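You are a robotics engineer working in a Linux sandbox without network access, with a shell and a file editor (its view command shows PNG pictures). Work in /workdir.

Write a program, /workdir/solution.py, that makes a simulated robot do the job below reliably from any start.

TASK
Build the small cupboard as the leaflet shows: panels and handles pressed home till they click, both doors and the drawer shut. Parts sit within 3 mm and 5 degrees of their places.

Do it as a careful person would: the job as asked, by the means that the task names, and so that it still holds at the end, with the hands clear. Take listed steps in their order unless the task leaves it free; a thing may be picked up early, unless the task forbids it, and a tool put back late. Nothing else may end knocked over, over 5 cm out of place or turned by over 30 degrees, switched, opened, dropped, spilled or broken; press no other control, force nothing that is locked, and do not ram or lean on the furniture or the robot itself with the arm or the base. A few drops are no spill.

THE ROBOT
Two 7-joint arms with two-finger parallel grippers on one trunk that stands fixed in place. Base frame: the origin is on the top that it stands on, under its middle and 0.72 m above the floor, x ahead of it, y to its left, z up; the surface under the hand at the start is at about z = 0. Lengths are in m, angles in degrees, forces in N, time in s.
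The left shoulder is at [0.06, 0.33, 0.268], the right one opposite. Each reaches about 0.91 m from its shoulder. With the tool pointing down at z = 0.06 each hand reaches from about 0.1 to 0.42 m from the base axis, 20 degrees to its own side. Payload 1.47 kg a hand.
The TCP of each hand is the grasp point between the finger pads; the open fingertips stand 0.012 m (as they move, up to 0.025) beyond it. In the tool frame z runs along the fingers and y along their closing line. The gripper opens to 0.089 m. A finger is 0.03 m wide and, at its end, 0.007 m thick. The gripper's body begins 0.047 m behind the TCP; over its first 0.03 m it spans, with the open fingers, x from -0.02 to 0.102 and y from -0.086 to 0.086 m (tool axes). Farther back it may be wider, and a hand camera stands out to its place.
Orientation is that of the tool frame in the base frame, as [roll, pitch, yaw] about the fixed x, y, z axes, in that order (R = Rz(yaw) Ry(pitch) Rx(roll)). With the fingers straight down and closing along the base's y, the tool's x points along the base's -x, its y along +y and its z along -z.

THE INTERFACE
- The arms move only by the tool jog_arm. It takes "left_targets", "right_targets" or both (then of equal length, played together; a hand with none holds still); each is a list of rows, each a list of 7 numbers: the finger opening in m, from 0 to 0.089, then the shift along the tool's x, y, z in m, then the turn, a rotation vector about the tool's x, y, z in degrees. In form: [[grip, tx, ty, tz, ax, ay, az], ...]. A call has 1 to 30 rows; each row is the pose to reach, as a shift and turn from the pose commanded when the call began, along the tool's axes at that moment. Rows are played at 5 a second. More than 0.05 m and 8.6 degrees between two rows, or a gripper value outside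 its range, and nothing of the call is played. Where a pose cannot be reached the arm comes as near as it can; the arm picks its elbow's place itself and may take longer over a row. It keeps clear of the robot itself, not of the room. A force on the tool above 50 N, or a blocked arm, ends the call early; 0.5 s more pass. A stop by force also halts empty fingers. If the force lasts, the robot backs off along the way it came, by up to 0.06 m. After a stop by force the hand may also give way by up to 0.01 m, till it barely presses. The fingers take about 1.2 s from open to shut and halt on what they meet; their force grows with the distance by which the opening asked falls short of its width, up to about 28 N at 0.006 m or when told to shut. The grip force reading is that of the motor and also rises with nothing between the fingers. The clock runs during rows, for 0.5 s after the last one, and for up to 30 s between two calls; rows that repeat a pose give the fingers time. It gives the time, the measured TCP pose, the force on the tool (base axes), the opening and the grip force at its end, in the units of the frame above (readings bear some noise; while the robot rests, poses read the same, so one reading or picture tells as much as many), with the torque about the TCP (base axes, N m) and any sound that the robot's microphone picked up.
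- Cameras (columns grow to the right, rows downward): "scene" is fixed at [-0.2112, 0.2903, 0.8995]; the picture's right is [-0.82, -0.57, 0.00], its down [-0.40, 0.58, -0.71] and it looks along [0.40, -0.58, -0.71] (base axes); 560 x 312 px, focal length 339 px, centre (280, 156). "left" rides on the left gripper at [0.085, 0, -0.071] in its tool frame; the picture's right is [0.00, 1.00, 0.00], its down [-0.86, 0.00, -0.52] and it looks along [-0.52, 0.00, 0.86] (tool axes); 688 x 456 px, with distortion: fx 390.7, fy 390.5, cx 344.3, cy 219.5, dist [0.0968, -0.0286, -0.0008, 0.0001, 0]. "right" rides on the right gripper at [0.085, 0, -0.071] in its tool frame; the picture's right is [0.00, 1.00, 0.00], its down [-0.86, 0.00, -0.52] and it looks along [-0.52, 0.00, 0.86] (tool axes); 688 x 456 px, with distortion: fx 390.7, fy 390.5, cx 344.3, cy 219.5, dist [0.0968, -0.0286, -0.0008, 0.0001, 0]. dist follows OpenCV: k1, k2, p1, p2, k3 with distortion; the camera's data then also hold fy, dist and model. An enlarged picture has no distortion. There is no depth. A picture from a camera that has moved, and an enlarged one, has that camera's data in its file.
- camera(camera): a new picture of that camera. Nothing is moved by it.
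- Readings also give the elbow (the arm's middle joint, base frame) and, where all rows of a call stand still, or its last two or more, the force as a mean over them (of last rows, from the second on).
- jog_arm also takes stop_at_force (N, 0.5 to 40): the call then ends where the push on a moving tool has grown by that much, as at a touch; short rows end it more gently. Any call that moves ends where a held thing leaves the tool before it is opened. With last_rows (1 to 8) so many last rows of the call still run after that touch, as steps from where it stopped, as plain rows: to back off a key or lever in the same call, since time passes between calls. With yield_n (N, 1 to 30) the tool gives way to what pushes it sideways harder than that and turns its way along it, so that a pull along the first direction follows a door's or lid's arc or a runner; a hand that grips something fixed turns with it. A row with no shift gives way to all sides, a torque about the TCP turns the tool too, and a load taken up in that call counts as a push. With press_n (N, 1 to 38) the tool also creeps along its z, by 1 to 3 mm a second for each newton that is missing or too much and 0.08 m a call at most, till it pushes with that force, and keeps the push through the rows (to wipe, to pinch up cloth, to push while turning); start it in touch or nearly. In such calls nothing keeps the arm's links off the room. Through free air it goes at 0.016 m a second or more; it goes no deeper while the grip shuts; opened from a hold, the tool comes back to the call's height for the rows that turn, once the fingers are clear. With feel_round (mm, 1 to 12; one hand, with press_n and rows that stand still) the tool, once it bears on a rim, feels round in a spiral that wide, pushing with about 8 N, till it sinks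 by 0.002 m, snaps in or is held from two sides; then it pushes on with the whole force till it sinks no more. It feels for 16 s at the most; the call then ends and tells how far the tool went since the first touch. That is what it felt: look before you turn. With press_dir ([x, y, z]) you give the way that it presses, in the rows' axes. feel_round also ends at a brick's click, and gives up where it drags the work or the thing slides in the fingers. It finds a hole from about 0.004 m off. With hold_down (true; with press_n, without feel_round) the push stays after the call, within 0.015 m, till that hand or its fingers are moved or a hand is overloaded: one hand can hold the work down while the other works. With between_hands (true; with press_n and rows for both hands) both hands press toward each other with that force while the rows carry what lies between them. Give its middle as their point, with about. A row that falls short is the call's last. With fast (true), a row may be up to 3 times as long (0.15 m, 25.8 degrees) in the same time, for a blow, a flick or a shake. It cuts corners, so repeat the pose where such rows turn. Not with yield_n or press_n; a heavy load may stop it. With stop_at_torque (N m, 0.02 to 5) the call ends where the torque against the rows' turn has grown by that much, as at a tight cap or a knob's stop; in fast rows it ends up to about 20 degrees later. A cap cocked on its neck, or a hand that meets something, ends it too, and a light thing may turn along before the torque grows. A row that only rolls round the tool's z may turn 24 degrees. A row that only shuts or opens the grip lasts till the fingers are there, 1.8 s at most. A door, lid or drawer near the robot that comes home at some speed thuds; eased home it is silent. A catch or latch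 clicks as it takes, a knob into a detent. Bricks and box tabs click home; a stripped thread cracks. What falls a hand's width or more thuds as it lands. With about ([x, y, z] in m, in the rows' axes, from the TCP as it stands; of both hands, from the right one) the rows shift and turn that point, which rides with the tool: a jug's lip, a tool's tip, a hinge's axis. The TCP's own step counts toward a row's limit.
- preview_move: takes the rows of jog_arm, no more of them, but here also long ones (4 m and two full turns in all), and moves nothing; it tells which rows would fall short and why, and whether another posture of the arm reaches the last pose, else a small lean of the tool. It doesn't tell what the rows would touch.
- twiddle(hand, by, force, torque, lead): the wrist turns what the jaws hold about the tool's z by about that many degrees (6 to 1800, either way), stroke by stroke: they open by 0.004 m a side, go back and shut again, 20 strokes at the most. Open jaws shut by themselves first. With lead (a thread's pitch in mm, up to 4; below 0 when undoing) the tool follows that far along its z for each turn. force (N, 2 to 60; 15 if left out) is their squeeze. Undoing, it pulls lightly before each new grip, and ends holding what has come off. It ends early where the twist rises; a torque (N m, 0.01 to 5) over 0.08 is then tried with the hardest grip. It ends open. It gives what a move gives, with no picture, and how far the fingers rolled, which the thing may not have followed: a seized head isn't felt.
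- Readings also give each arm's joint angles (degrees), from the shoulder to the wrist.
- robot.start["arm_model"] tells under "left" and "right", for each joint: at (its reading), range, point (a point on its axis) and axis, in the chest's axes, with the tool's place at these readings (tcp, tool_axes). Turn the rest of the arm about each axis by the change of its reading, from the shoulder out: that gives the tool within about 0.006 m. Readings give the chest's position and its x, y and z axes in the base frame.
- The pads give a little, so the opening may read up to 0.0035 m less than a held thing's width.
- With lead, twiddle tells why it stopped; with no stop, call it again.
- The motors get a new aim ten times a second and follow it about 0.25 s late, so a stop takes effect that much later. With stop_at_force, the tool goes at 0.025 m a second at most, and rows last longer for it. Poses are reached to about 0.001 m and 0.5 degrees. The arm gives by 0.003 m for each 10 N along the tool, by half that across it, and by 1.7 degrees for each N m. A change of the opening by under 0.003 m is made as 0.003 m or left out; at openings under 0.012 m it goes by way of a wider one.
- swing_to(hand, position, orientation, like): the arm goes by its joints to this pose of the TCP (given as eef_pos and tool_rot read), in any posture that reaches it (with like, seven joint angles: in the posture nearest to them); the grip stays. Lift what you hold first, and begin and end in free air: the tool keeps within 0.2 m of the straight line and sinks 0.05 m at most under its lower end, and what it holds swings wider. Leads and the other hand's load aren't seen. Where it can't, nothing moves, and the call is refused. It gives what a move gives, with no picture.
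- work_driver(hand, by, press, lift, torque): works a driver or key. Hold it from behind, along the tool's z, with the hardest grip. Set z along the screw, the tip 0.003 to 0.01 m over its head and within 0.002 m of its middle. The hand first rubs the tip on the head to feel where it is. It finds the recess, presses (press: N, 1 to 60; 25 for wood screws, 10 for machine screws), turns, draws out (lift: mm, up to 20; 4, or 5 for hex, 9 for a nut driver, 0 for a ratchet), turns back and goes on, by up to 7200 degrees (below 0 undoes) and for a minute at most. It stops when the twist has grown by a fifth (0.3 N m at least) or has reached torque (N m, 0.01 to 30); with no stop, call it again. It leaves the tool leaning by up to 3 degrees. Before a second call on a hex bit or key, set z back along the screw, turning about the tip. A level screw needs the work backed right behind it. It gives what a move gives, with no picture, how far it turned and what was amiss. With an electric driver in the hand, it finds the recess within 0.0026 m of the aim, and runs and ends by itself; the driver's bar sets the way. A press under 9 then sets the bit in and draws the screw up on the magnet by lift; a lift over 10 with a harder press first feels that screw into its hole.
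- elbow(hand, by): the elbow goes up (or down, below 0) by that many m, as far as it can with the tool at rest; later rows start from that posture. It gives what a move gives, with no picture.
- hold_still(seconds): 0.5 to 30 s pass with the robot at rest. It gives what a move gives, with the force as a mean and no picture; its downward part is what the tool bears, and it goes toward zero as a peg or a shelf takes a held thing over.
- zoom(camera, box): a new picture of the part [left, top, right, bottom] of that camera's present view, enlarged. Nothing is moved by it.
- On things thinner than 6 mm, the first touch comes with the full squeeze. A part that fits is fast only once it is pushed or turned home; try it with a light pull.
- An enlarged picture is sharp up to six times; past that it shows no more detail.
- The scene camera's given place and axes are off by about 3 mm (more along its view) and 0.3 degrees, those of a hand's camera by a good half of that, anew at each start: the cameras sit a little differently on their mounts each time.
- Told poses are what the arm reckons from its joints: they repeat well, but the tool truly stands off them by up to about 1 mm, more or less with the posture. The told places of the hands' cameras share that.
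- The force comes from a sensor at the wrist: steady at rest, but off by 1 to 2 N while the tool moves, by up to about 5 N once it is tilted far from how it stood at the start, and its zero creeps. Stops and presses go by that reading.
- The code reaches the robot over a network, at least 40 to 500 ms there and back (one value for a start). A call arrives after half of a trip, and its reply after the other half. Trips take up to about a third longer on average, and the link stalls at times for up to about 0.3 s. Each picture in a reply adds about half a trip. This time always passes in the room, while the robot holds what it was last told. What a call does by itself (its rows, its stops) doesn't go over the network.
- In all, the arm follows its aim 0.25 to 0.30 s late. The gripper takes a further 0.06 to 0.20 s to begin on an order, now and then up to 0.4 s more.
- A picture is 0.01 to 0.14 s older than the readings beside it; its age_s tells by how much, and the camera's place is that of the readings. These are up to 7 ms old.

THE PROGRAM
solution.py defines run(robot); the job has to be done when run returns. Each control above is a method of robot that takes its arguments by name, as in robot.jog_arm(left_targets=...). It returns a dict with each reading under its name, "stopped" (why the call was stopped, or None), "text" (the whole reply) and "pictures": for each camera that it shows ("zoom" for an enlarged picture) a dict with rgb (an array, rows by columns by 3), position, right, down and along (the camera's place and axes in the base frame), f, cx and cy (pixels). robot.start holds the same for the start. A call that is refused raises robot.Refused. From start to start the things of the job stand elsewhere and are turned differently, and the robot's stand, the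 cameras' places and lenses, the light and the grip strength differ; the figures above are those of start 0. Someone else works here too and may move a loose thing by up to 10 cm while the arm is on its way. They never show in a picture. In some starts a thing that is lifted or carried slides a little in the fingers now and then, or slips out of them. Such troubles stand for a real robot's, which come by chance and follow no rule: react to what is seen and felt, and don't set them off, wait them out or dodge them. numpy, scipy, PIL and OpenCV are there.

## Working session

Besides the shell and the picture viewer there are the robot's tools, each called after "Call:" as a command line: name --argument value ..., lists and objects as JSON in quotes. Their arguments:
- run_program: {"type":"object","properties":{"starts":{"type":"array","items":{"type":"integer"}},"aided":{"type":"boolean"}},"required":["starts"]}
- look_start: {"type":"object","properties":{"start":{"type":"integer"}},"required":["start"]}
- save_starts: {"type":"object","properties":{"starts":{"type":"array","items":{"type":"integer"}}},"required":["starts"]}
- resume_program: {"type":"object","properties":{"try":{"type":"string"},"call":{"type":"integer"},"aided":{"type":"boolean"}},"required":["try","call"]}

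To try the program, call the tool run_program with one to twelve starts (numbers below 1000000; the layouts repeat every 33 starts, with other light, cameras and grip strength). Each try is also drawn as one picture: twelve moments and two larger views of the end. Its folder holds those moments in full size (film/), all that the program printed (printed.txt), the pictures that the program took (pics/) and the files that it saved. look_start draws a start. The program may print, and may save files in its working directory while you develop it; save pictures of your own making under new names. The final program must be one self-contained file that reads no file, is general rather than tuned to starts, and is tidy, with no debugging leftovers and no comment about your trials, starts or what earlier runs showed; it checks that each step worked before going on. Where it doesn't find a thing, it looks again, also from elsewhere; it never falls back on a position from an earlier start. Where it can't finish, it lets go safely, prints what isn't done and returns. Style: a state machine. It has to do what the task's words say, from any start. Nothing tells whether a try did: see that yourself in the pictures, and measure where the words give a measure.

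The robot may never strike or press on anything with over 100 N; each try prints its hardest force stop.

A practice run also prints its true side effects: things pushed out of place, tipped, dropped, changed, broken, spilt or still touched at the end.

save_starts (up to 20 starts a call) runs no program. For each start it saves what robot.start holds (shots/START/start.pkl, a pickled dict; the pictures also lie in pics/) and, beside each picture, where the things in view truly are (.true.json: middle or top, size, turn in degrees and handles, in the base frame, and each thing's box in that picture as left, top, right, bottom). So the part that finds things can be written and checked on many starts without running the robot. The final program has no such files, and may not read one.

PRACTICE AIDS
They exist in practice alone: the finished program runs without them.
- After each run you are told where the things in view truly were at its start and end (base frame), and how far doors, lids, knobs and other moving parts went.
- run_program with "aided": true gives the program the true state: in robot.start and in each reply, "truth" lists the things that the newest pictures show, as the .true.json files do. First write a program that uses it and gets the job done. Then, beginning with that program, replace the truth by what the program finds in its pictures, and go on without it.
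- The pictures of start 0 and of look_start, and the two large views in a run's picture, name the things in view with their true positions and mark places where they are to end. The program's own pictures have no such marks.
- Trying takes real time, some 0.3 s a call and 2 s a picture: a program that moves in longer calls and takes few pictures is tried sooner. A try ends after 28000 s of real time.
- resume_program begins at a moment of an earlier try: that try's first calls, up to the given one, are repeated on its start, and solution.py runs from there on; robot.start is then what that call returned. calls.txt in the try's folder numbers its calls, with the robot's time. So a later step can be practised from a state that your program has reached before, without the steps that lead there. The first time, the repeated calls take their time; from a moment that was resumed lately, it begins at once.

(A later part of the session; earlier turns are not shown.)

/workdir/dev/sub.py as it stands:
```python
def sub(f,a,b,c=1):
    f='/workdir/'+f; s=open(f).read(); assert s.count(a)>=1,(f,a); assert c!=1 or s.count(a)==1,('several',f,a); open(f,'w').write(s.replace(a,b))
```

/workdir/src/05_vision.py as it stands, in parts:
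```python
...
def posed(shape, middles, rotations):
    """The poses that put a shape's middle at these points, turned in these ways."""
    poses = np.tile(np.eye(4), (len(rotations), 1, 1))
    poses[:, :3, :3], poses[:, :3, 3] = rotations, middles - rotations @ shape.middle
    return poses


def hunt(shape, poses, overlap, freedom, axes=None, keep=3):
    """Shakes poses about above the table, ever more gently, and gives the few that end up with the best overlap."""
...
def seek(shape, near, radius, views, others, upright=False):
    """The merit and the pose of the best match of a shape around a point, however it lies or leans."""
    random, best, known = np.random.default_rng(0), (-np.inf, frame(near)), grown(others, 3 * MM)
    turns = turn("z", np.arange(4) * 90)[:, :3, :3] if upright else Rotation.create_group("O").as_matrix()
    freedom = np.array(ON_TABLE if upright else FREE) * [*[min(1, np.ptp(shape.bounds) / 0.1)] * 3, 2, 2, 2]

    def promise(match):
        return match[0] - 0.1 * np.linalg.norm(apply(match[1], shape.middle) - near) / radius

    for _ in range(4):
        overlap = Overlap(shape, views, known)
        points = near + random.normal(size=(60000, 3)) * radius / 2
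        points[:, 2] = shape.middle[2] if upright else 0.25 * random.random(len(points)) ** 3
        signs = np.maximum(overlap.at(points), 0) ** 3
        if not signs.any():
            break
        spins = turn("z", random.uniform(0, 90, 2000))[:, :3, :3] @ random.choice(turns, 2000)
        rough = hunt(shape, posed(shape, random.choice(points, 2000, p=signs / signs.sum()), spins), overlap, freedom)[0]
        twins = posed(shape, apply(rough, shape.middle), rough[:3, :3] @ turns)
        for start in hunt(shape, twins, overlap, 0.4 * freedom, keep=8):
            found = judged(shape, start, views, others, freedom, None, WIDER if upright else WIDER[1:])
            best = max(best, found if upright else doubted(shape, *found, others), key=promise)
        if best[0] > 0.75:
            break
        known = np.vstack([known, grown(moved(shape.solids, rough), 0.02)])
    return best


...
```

```bash
cd /workdir && python - <<'E'
exec(open('dev/sub.py').read())
sub('src/05_vision.py','''        rough = hunt(shape, posed(shape, random.choice(points, 2000, p=signs / signs.sum()), spins), overlap, freedom)[0]
''','''        places = random.choice(points, 2000, p=signs / signs.sum())
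        rough = hunt(shape, posed(shape, places, spins), overlap, freedom)[0]
''')
E
dev/mk.sh final; awk 'length>120' solution.py | wc -l; cat src/01_head.py src/02_shapes.py src/03_arm.py
```

```text
2533 solution.py
0
"""Builds the small cupboard in the order of its leaflet, with two arms and their hand cameras."""
from collections import Counter
from contextlib import suppress
from dataclasses import dataclass, field, replace
from functools import cache
from itertools import permutations, product

import cv2
import numpy as np
from scipy.ndimage import uniform_filter1d
from scipy.optimize import least_squares
from scipy.spatial import ConvexHull
from scipy.spatial.transform import Rotation

MM = 1e-3
UP = np.array([0.0, 0.0, 1.0])


class Trouble(Exception):
    """A step did not work out."""
    weight = 1


class Impasse(Trouble):
    """A trouble that another try is unlikely to mend."""
    weight = 4


class Refusal(Trouble):
    """The robot does not make a move."""


class Slip(Exception):
    """A load has left the fingers, which ends whatever was under way."""
    weight = 1


# ---------------------------------------------------------------- frames (4 x 4 matrices)

def frame(position=(0, 0, 0), rotation=None):
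    T = np.eye(4)
    T[:3, 3] = position
    if rotation is not None:
        T[:3, :3] = rotation
    return T


def shift(x=0.0, y=0.0, z=0.0):
    return frame((x, y, z))


def mm(x=0.0, y=0.0, z=0.0):
    return shift(x * MM, y * MM, z * MM)


def turn(axis, degrees):
    """A turn about one axis; an array of angles gives an array of frames."""
    angle = np.radians(degrees)
    i, j = {"x": (1, 2), "y": (2, 0), "z": (0, 1)}[axis]
    T = np.zeros(np.shape(angle) + (4, 4)) + np.eye(4)
    T[..., i, i] = T[..., j, j] = np.cos(angle)
    T[..., j, i] = np.sin(angle)
    T[..., i, j] = -T[..., j, i]
    return T


def flat(x, y, yaw, z=0.0):
    return shift(x, y, z) @ turn("z", yaw)


def twist(v):
    """The frame of a shift and a rotation vector."""
    return frame(v[:3], cv2.Rodrigues(np.array(v[3:6], float))[0])


def inverse(T):
    return frame(-T[:3, :3].T @ T[:3, 3], T[:3, :3].T)


def apply(T, points):
    return np.asarray(points, float) @ T[:3, :3].T + T[:3, 3]


def rotation_vector(T):
    return Rotation.from_matrix(T[:3, :3]).as_rotvec()


def yaw_of(T):
    return np.degrees(np.arctan2(T[1, 0], T[0, 0]))


def tilt_of(T):
    return np.degrees(np.arccos(np.clip(T[2, 2], -1, 1)))


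def euler_angles(T):
    """Roll, pitch and yaw in degrees."""
    rest = turn("z", -yaw_of(T)) @ T
    return [*np.degrees(np.arctan2([-rest[1, 2], -rest[2, 0]], [rest[1, 1], rest[0, 0]])).tolist(), float(yaw_of(T))]


def gap(A, B):
    """Distance (m) and angle (degrees) between two frames."""
    cosine = (np.trace(A[:3, :3].T @ B[:3, :3]) - 1) / 2
    return np.linalg.norm(A[:3, 3] - B[:3, 3]), np.degrees(np.arccos(np.clip(cosine, -1, 1)))


def line(A, B, step=0.03):
    """Evenly spaced frames that lead from A to B, without A."""
    distance, angle = gap(A, B)
    count = int(max(1, np.ceil(distance / step), np.ceil(angle / 6)))
    spin = rotation_vector(inverse(A) @ B)
    return [frame(A[:3, 3] + share * (B[:3, 3] - A[:3, 3]), A[:3, :3] @ cv2.Rodrigues(share * spin)[0])
            for share in np.arange(1, count + 1) / count]


def wrap(degrees):
    return (degrees + 180) % 360 - 180


def unit(v):
    return v / np.maximum(np.linalg.norm(v, axis=-1, keepdims=True), 1e-12)


# ---------------------------------------------------------------- shapes (given in mm)

COLOURS = ("teal", "yellow", "pink", "grey", "paper", "dark")


@dataclass
class Piece:
    """A box or flat rectangular hole between two corners, or a round rod between two ends."""
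    form: str
    colour: str
    ends: np.ndarray
    radius: float

    def moved(self, T):
        """The piece in another frame, whose axes have to be parallel to its own."""
        ends = apply(T, self.ends)
        return replace(self, ends=ends if self.form == "rod" else np.sort(ends, 0))

    def solid(self):
        """Middle, three axes, three half sizes, a rounding and the colour's number, as one row."""
        a, b = self.ends
        if self.form == "rod":
            form = np.r_[axes_along(b - a).ravel(), max(np.linalg.norm(b - a) / 2 - self.radius, 0), 0, 0, self.radius]
        else:
            form = np.r_[np.eye(3).ravel(), (b - a) / 2, 0]
        return np.r_[(a + b) / 2, form, COLOURS.index(self.colour)]

    def spokes(self, count):
        """Directions all around a rod."""
        _, u, v = axes_along(self.ends[1] - self.ends[0])
        angles = np.arange(count)[:, None] * 2 * np.pi / count
        return np.cos(angles) * u + np.sin(angles) * v

    def corners(self):
        """Points whose hull is about the piece."""
        if self.form == "rod":
            return (self.ends[:, None] + self.radius * self.spokes(12)).reshape(-1, 3)
        return corners_of(self.ends)

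    def skin(self, pitch):
        """Points all over the faces, each with its normal and the area that it stands for."""
        a, b = self.ends
        if self.form == "rod":
            points = between(a, b, pitch)
            for point, spoke in product(points, self.spokes(6)):
                yield point + self.radius * spoke, spoke, self.radius * np.linalg.norm(b - a) / len(points)
            return
        lines = [between(p, q, pitch) for p, q in zip(a, b)]
        cell = (b - a) / [len(line) for line in lines]
        for k, side in product(range(3), (0, 1)) if self.form == "box" else [(2, 1)]:
            for point in product(*lines[:k], [self.ends[side, k]], *lines[k + 1:]):
                yield point, np.eye(3)[k] * (2 * side - 1), cell[k - 1] * cell[k - 2]

    def edges(self, pitch):
        """Points along the edges, each with its tangent, the normals of the faces that meet there, its
        rounding and its form."""
        if self.form == "rod":
            axis = unit(self.ends[1] - self.ends[0])
            for end, side in zip(self.ends, (-1, 1)):
                for point in between(*self.ends, pitch):
                    yield point, axis * side, UP, UP, self.radius, "rod"
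                for spoke in self.spokes(int(2 * np.pi * self.radius / pitch)):
                    yield end + self.radius * spoke, np.cross(axis, spoke), axis * side, spoke, 0.0, "box"
        elif self.form == "hole":
            ring = corners_of(self.ends)[[6, 2, 0, 4]]
            for a, b in zip(ring, np.roll(ring, -1, 0)):
                for point in between(a, b, pitch * 0.6):
                    yield point, unit(a - b), UP, UP, 0.0, "hole"
        else:
            inner, axes = self.ends + [[self.radius], [-self.radius]], np.eye(3)
            for k, i, j in product(range(3), (0, 1), (0, 1)):
                u, v = (k + 1) % 3, (k + 2) % 3
                a, b = inner.copy()
                a[u] = b[u] = inner[i, u]
                a[v] = b[v] = inner[j, v]
                for point in between(a, b, pitch):
                    yield point, axes[k], axes[u] * (2 * i - 1), axes[v] * (2 * j - 1), self.radius, "box"


def between(a, b, pitch):
    """The middles of the equal stretches from a to b."""
    return np.linspace(a, b, 2 * max(1, round(np.linalg.norm(b - a) / pitch)) + 1)[1::2]


def axes_along(direction):
    return np.linalg.svd([direction])[2]


def box(x, y, z, colour="teal", bevel=0.8):
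    """A box by its three ranges; a single number stands for a range around zero."""
    ranges = [sorted(r) if np.ndim(r) else (-r, r) for r in (x, y, z)]
    return Piece("box", colour, np.array(ranges, float).T * MM, bevel * MM)


def rod(a, b, radius, colour="teal"):
    return Piece("rod", colour, np.array([a, b], float) * MM, radius * MM)


def hole(x, y, z, half_x, half_y, colour="dark"):
    return Piece("hole", colour, np.array([[x - half_x, y - half_y, z], [x + half_x, y + half_y, z]]) * MM, 0.0)


def corners_of(bounds):
    return np.array([[bounds[i, 0], bounds[j, 1], bounds[k, 2]] for i, j, k in product((0, 1), repeat=3)])


def solids_of(*pieces):
    return np.array([p.solid() for p in pieces if p.form != "hole"])


class Shape:
    """A rigid set of pieces, with points on their edges and faces for matching it to pictures."""

    def __init__(self, *pieces, pitch=4.0):
        self.pieces = pieces
        self.solids = solids_of(*pieces)
        rows = [(*edge, p.colour) for p in pieces for edge in p.edges(pitch * MM)]
        (self.point, self.tangent, self.face_a, self.face_b,
         self.radius, self.form, self.colour) = map(np.array, zip(*rows))
        skin = [np.array(column) for column in zip(*[(*s, p.colour) for p in pieces for s in p.skin(2 * pitch * MM)])]
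        outside = distances(skin[0] + 0.2 * MM * skin[1], self.solids).min(1) > 0
        self.skin, self.normal, self.area, self.skin_colour = (column[outside] for column in skin)
        self.extent = np.vstack([p.corners() for p in pieces])
        self.bounds = np.array([self.extent.min(0), self.extent.max(0)])
        self.corners = corners_of(self.bounds)
        self.middle = self.bounds.mean(0)


# ---------------------------------------------------------------- distances between solids

def moved(solids, T):
    """The solids carried by a frame, or by each frame of an array."""
    T = np.reshape(T, (-1, 1, 4, 4))
    R = np.swapaxes(T[..., :3, :3], -1, -2)
    result = np.zeros((len(T), 1, 1)) + solids
    result[..., :3] = (solids[:, None, :3] @ R)[..., 0, :] + T[..., :3, 3]
    result[..., 3:12] = (solids[:, 3:12].reshape(-1, 3, 3) @ R).reshape(len(T), -1, 9)
    return result.reshape(-1, 17)


def grown(solids, margin):
    return solids + np.reshape(margin, (-1, 1)) * np.eye(17)[15]


def lowest(solids):
    return np.min(solids[:, 2] - np.sum(np.abs(solids[:, 5:12:3]) * solids[:, 12:15], 1) - solids[:, 15])


def distances(points, solids):
    """How far each point is from each solid."""
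    local = np.einsum("sij,psj->psi", solids[:, 3:12].reshape(-1, 3, 3), points[:, None] - solids[:, :3])
    return np.linalg.norm(np.maximum(np.abs(local) - solids[:, 12:15], 0), axis=2) - solids[:, 15]


def clearance(a, b, enough=0.04):
    """The smallest gap between two sets of solids, below zero where they overlap."""
    reach_a, reach_b = (np.linalg.norm(s[:, 12:15], axis=1) + s[:, 15] for s in (a, b))
    i, j = np.nonzero(np.linalg.norm(a[:, None, :3] - b[:, :3], axis=2) < reach_a[:, None] + reach_b + enough)
    if not len(i):
        return enough
    a, b = a[i], b[j]
    A, B = a[:, 3:12].reshape(-1, 3, 3), b[:, 3:12].reshape(-1, 3, 3)

    def closest(s, axes, p):
        local = np.einsum("kij,kj->ki", axes, p - s[:, :3])
        return s[:, :3] + np.einsum("kij,ki->kj", axes, np.clip(local, -s[:, 12:15], s[:, 12:15]))

    on_b = closest(b, B, closest(a, A, closest(b, B, a[:, :3])))
    crossed = np.cross(A[:, :, None], B[:, None]).reshape(-1, 9, 3)
    ways = unit(np.concatenate([A, B, crossed, (on_b - closest(a, A, on_b))[:, None]], 1) + 1e-9)
    gaps = np.abs(ways @ (b - a)[:, :3, None])
    for s, axes in ((a, A), (b, B)):
        gaps -= np.abs(ways @ np.swapaxes(axes, 1, 2)) @ s[:, 12:15, None] + s[:, 15, None, None]
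    return min(enough, gaps.max(1).min())


TABLE = solids_of(box(2000, 2000, (-500, 0)))


def settled(shape, pose, others):
    """The pose let down till the shape touches the table or one of the other solids."""
    while (room := clearance(moved(shape.solids, pose), np.vstack([TABLE, others]))) > 0.3 * MM:
        pose = shift(z=-room) @ pose
    return pose


# ---------------------------------------------------------------- the arms

LINKS = np.array([[0, 0, 0], [0, 0, 0], [0, 0, 293], [52.5, 0, 0], [-77.5, 0, 342.5], [0, 0, 0], [-76, 0, 97]]) * MM
FLANGE = shift(z=149.8 * MM) @ turn("z", 180)
DOWN = turn("y", 180)
CAMERA = shift(0.085, 0, -0.071) @ turn("y", -31.15) @ turn("z", 90)
WIDE = 0.089
SELF_GAP = 0.021
LOAD_GAP = 0.013
PALM = solids_of(box(23, 52, (-85, -45)), box(37, 53, (-180, -85)), box((-57, -33), 20, (-118, -82)),
                 box((78, 114), 14, (-100, -62)), box((37, 80), 6, (-128, -92)))
JOINT_GIVE = np.array([3.0, 1.1, 1.3, 0.95, 1.3, 2.3, 2.0]) * 1e-3
TOOL_GIVE = np.array([0.12, 0.12, 0.25]) * MM


def link_solids(s):
    """The solids of the first six links, each in its own frame; the two arms mirror each other."""
    return [solids_of(rod((0, 0, -330), (0, 0, 50), 50), rod((0, -128 * s, 0), (0, 50 * s, 0), 50)),
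            solids_of(rod((0, -80 * s, -52), (0, -62 * s, 190), 52), rod((0, 0, 90), (0, 0, 300), 47)),
            solids_of(rod((52.5, -85 * s, 0), (52.5, 112 * s, 0), 50)),
            solids_of(rod((10, 65 * s, -40), (-95, 25 * s, 140), 45), rod((-77.5, 0, 50), (-77.5, 0, 250), 45)),
            solids_of(rod((0, -45 * s, 0), (0, 90 * s, 0), 45), rod((0, 20 * s, -170), (0, 75 * s, -20), 30)),
            solids_of(rod((42, 0, -5), (-118, 0, 15), 42), rod((-76, 0, -42), (-76, 0, 112), 42))]


def fingertips(opening):
    """How far the fingertips stand beyond the TCP."""
    return np.interp(opening, [0, 0.02, 0.035, 0.06, WIDE], [24.3, 25.3, 24.6, 20.9, 12.0]) * MM


def finger_pieces(opening):
    """The two fingers' plates and ribs, and then their links."""
    half, tip = opening / 2 / MM, fingertips(opening) / MM
    parts = ((16, 0, 7, 42, 0), (8.5, 0, 14, 42, 8), (13, 3, 26, 70, 42), (6, 20, min(52, 87 - half), 95, 54))
    return [box(x, (s * (half + inner), s * (half + outer)), (tip - back, tip - front))
            for x, inner, outer, back, front in parts for s in (-1, 1)]


def finger_solids(opening):
    return solids_of(*finger_pieces(opening))


def hand_solids(opening):
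    return np.vstack([finger_solids(opening), PALM])


HAND_SIZE = len(hand_solids(0))


@dataclass
class Lens:
    """What is learnt about a hand camera: its error on its mount and its colour balance."""
    mount: np.ndarray = field(default_factory=lambda: np.zeros(6))
    balance: np.ndarray = None
    calibrated: bool = False


class Arm:
    """One arm: its geometry, its latest readings and its plain moves."""

    def __init__(self, robot, side):
        self.robot, self.side = robot, side
        model = robot.start["arm_model"][side]
        self.limits = np.array(model["range"]).T + [[7], [-7]]
        self.shoulder = np.add(robot.start["chest position"], model["point"][0])
        self.signs = np.where(np.arange(7) % 2, 1, np.sign(model["axis"][0][2]))
        self.solids = link_solids(np.sign(self.shoulder[1]))
        self.lens = Lens()
        self.load = None
        self.presenting = False
        self.heard = ""
        self._read(robot.start)
        self.aim = self.pose
        self.opening = min(self.width, WIDE)

    # ---- geometry

    def frames(self, joints):
        """The frames of the seven links and of the tool."""
        angles = np.moveaxis(np.asarray(joints) * self.signs, -1, 0)
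        result = [frame(self.shoulder)]
        for k, (link, angle) in enumerate(zip(LINKS, angles)):
            result.append(result[-1] @ frame(link) @ turn("zy"[k % 2], angle))
        return result[1:] + [result[-1] @ FLANGE]

    def _posture(self, pose, roll, swivel):
        """Joint angles for given angles of the last and the third joint, and how far the forearm
        then is from standing square to the wrist's axis."""
        wrist = pose @ inverse(FLANGE) @ turn("z", -roll) @ frame(-LINKS[6])
        x, y, z = np.moveaxis(wrist[..., :3, 3] - self.shoulder, -1, 0)
        upper, fore = complex(*(LINKS[2] + LINKS[3])[::-2]), complex(*LINKS[4][::-2])
        with np.errstate(invalid="ignore"):
            bend = np.arccos((x * x + y * y + z * z - abs(upper) ** 2 - abs(fore) ** 2) / (2 * abs(upper * fore)))
            elbow = np.where(bend > 0.25, bend, np.nan) + np.angle(upper / fore)
            span = upper + fore * np.exp(1j * elbow)
            aside, ahead = span.imag * np.sin(np.radians(swivel)), span.imag * np.cos(np.radians(swivel))
            out = np.sqrt(x * x + y * y - aside * aside)
        angles = [np.degrees(np.arctan2(y, x) - np.arctan2(aside, out)),
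                  wrap(np.degrees(np.arctan2(out, z) - np.arctan2(ahead, span.real))), swivel, np.degrees(elbow)]
        forearm = turn("z", angles[0]) @ turn("y", angles[1]) @ turn("z", swivel) @ turn("y", angles[3])
        rest = np.swapaxes(forearm[..., :3, :3], -1, -2) @ wrist[..., :3, :3]
        angles += [np.degrees(np.arctan2(-rest[..., 0, 1], rest[..., 1, 1])),
                   np.degrees(np.arctan2(-rest[..., 2, 0], rest[..., 2, 2])), roll]
        return np.stack(np.broadcast_arrays(*angles), -1) * self.signs, rest[..., 2, 1]

    def postures(self, pose):
        """Joint angles that reach a pose, the most relaxed first."""
        rolls, swivels = np.arange(-170.0, 171, 5), np.arange(-90.0, 91, 15)
        miss = self._posture(pose, rolls[:, None], swivels)[1]
        i, j = np.nonzero(miss[:-1] * miss[1:] <= 0)
        share = miss[i, j] / (miss[i, j] - miss[i + 1, j] + 1e-12)
        joints, miss = self._posture(pose, rolls[i] + 5 * share, swivels[j])
        joints = joints[np.all((joints > self.limits[0]) & (joints < self.limits[1]), 1) & (np.abs(miss) < 0.02)]
        return joints[np.argsort(strain(joints))]

    def links(self, joints, first=0):
        """The solids of the links from the given one on."""
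        frames = self.frames(joints)
        return np.vstack([moved(self.solids[k], frames[k]) for k in range(first, 6)])

    def fits(self, joints, hand, obstacles, caution=1.0):
        """Whether in all these postures the links are clear of the obstacles, and the arm of itself."""
        frames = self.frames(joints)
        hand = np.vstack([hand[:HAND_SIZE], grown(hand[HAND_SIZE:], (LOAD_GAP - SELF_GAP) * caution)])
        for k in (0, 1, 3):
            back = np.linalg.inv(frames[k])
            ends = [moved(hand, back @ frames[7])] + [moved(self.solids[j], back @ frames[j]) for j in range(k + 4, 6)]
            if clearance(np.vstack(ends), self.solids[k], 0.05) < SELF_GAP * caution:
                return False
        return clearance(self.links(joints, 1), obstacles, 0.03) > 0.01 * caution

    def hand(self):
        """The solids of the hand and its load, in the tool's frame."""
        if self.load is None:
            return hand_solids(self.opening)
        return np.vstack([hand_solids(self.width), moved(self.load.thing.kind.shape.solids, self.load.seat)])

    def holds(self, thing):
        return self.load is not None and self.load.thing is thing

    def holding(self, pose):
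        """The tool's pose that brings the load to this one."""
        return pose @ inverse(self.load.seat)

    def height(self, pose):
        """How far the load stands above this pose."""
        return (self.pose @ self.load.seat - pose)[2, 3]

    def give(self, force):
        """How far the TCP yields to a force on it."""
        frames = self.frames(self.joints)
        axes = np.array([T[:3, 2 - k % 2] for k, T in enumerate(frames[:7])])
        levers = np.cross(axes, frames[7][:3, 3] - np.array([T[:3, 3] for T in frames[:7]]))
        tool = self.pose[:3, :3]
        return levers.T @ (JOINT_GIVE * (levers @ force)) + tool @ (TOOL_GIVE * (tool.T @ force))

    # ---- moves

    def _read(self, reply):
        def get(name):
            return np.array(reply[f"{self.side}_{name}"], float)

        self.pose = frame(get("eef_pos"), Rotation.from_euler("xyz", get("tool_rot"), degrees=True).as_matrix())
        self.joints, self.width = get("joint angles"), float(get("width"))
        self.force = get("mean force" if f"{self.side}_mean force" in reply else "ft_force")
        self.torque, self.stopped = get("torque"), reply.get("stopped")
        self.heard += str(reply.get("heard") or "")
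        if self.load:
            self.load.thing.pose = self.pose @ self.load.seat

    def _call(self, control, **arguments):
        try:
            self._read(getattr(self.robot, control)(**arguments))
        except self.robot.Refused as refusal:
            raise Refusal(f"the {self.side} arm cannot move as asked ({refusal})") from None
        if self.stopped:
            self.aim = self.pose
        if self.load is not None and self.width < max(self.load.grasp.width - 5 * MM, self.load.grasp.width / 3):
            thing, self.load = self.load.thing, None
            thing.lost = True
            raise Slip(f"the {thing.kind.name} slipped out of the fingers")

    def swing(self, joints, pose=None):
        """Turns all joints evenly to these angles: in stages, and by rows where a swing is refused. Tells
        whether the arm has taken that posture."""
        stages = int(np.max(np.abs(joints - self.joints) / [70, 50, 70, 70, 70, 70, 400])) + 1
        for stage in np.linspace(self.joints, joints, stages + 1)[1:]:
            goal = pose if pose is not None and np.allclose(stage, joints) else self.frames(stage)[7]
            try:
                self._call("swing_to", hand=self.side, position=goal[:3, 3].tolist(), orientation=euler_angles(goal),
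                           like=stage.tolist())
            except Refusal:
                self.trace([*self.frames(np.linspace(self.joints, stage, 8)[1:-1])[7], goal])
            if self.stopped:
                raise Trouble(f"the {self.side} arm was stopped on its way ({self.stopped})")
            self.aim = goal
        return np.abs(self.joints - joints).max() < 35

    def jog(self, poses, **options):
        """Plays the poses as rows, and tells whether all of them were played."""
        for start in range(0, len(poses), 30):
            part = poses[start:start + 30]
            steps = [inverse(self.aim) @ pose for pose in part]
            rows = [[self.opening, *T[:3, 3].tolist(), *np.degrees(rotation_vector(T)).tolist()] for T in steps]
            self._call("jog_arm", **{f"{self.side}_targets": rows}, **options)
            if self.stopped:
                return False
            self.aim = part[-1]
        return True

    def trace(self, poses, step=0.03):
        """Moves in straight lines from pose to pose."""
        if not self.jog([T for a, b in zip([self.aim, *poses], poses) for T in line(a, b, step)] + [poses[-1]]):
            raise Trouble(f"the {self.side} arm was stopped on its way ({self.stopped})")
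        if gap(self.pose, self.aim)[0] > 0.012 + MM * np.linalg.norm(self.force):
            self.aim = self.pose
            raise Trouble(f"the {self.side} arm falls short of its goal")

    def slide(self, goal, step=0.03):
        self.trace([goal], step)

    def feel(self, goal, force=3.0, step=2 * MM):
        """Moves slowly towards the goal, and tells whether the hand met something on its way."""
        return not self.jog(line(self.aim, goal, step) + [goal], stop_at_force=force)

    def nudge(self, goal, step=1.5 * MM, force=1.2):
        """The same for things that slide under a light push: the force is read at rest after each step."""
        way, rest = unit((goal - self.aim)[:3, 3]), self.force
        for pose in line(self.aim, goal, step):
            self.slide(pose)
            if (rest - self.force) @ way > force:
                return True
        return False

    def settle(self, goal, step=0.03):
        """Moves to the goal and makes up for most of what the arm falls short of it."""
        self.slide(goal, step)
        if gap(self.pose, goal)[0] > 0.5 * MM:
            self.slide(frame(0.6 * (goal - self.pose)[:3, 3]) @ self.aim)

    def grip(self, opening):
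        if abs(opening - self.opening) > 0.5 * MM:
            self.opening = float(opening)
            self.jog([self.aim] * 2)

    def picture(self, points=None, margin=20):
        """An undistorted picture of the part of the camera's view that holds these points."""
        area = np.array([[0.0, 0.0], [688.0, 456.0]])
        if points is not None:
            local = apply(inverse(self.pose @ CAMERA), points)
            slopes = np.clip(local[:, :2] / np.maximum(local[:, 2:], 0.01), -1.2, 1.2)
            square = np.sum(slopes * slopes, 1, keepdims=True)
            pixels = [344, 220] + 391 * slopes * (1 + 0.097 * square - 0.029 * square * square)
            area = np.clip([pixels.min(0) - margin, pixels.max(0) + margin], area[0] + [[0], [60]],
                           area[1] - [[60], [0]])
        return self.robot.zoom(camera=self.side, box=area.ravel().tolist())["pictures"]["zoom"]


def strain(joints):
    """How far postures are from a relaxed one."""
    _, _, swivel, elbow, forearm, _, roll = np.moveaxis(np.abs(joints), -1, 0)
    return (swivel + 0.5 * forearm + 0.1 * roll + 3 * np.maximum(0, forearm - 90)
            + np.maximum(0, 55 - elbow) + np.maximum(0, elbow - 160)) / 100


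def nearest(choices, joints, most):
    """The postures in which no joint is farther than `most` from the given angles, the nearest first."""
    apart = np.abs(choices - joints)
    return choices[[k for k in np.argsort(apart.sum(1)) if apart[k].max() < most]]
```

```bash
cd /workdir && cp -r src src_ctx13
```

```text
(no output)
```

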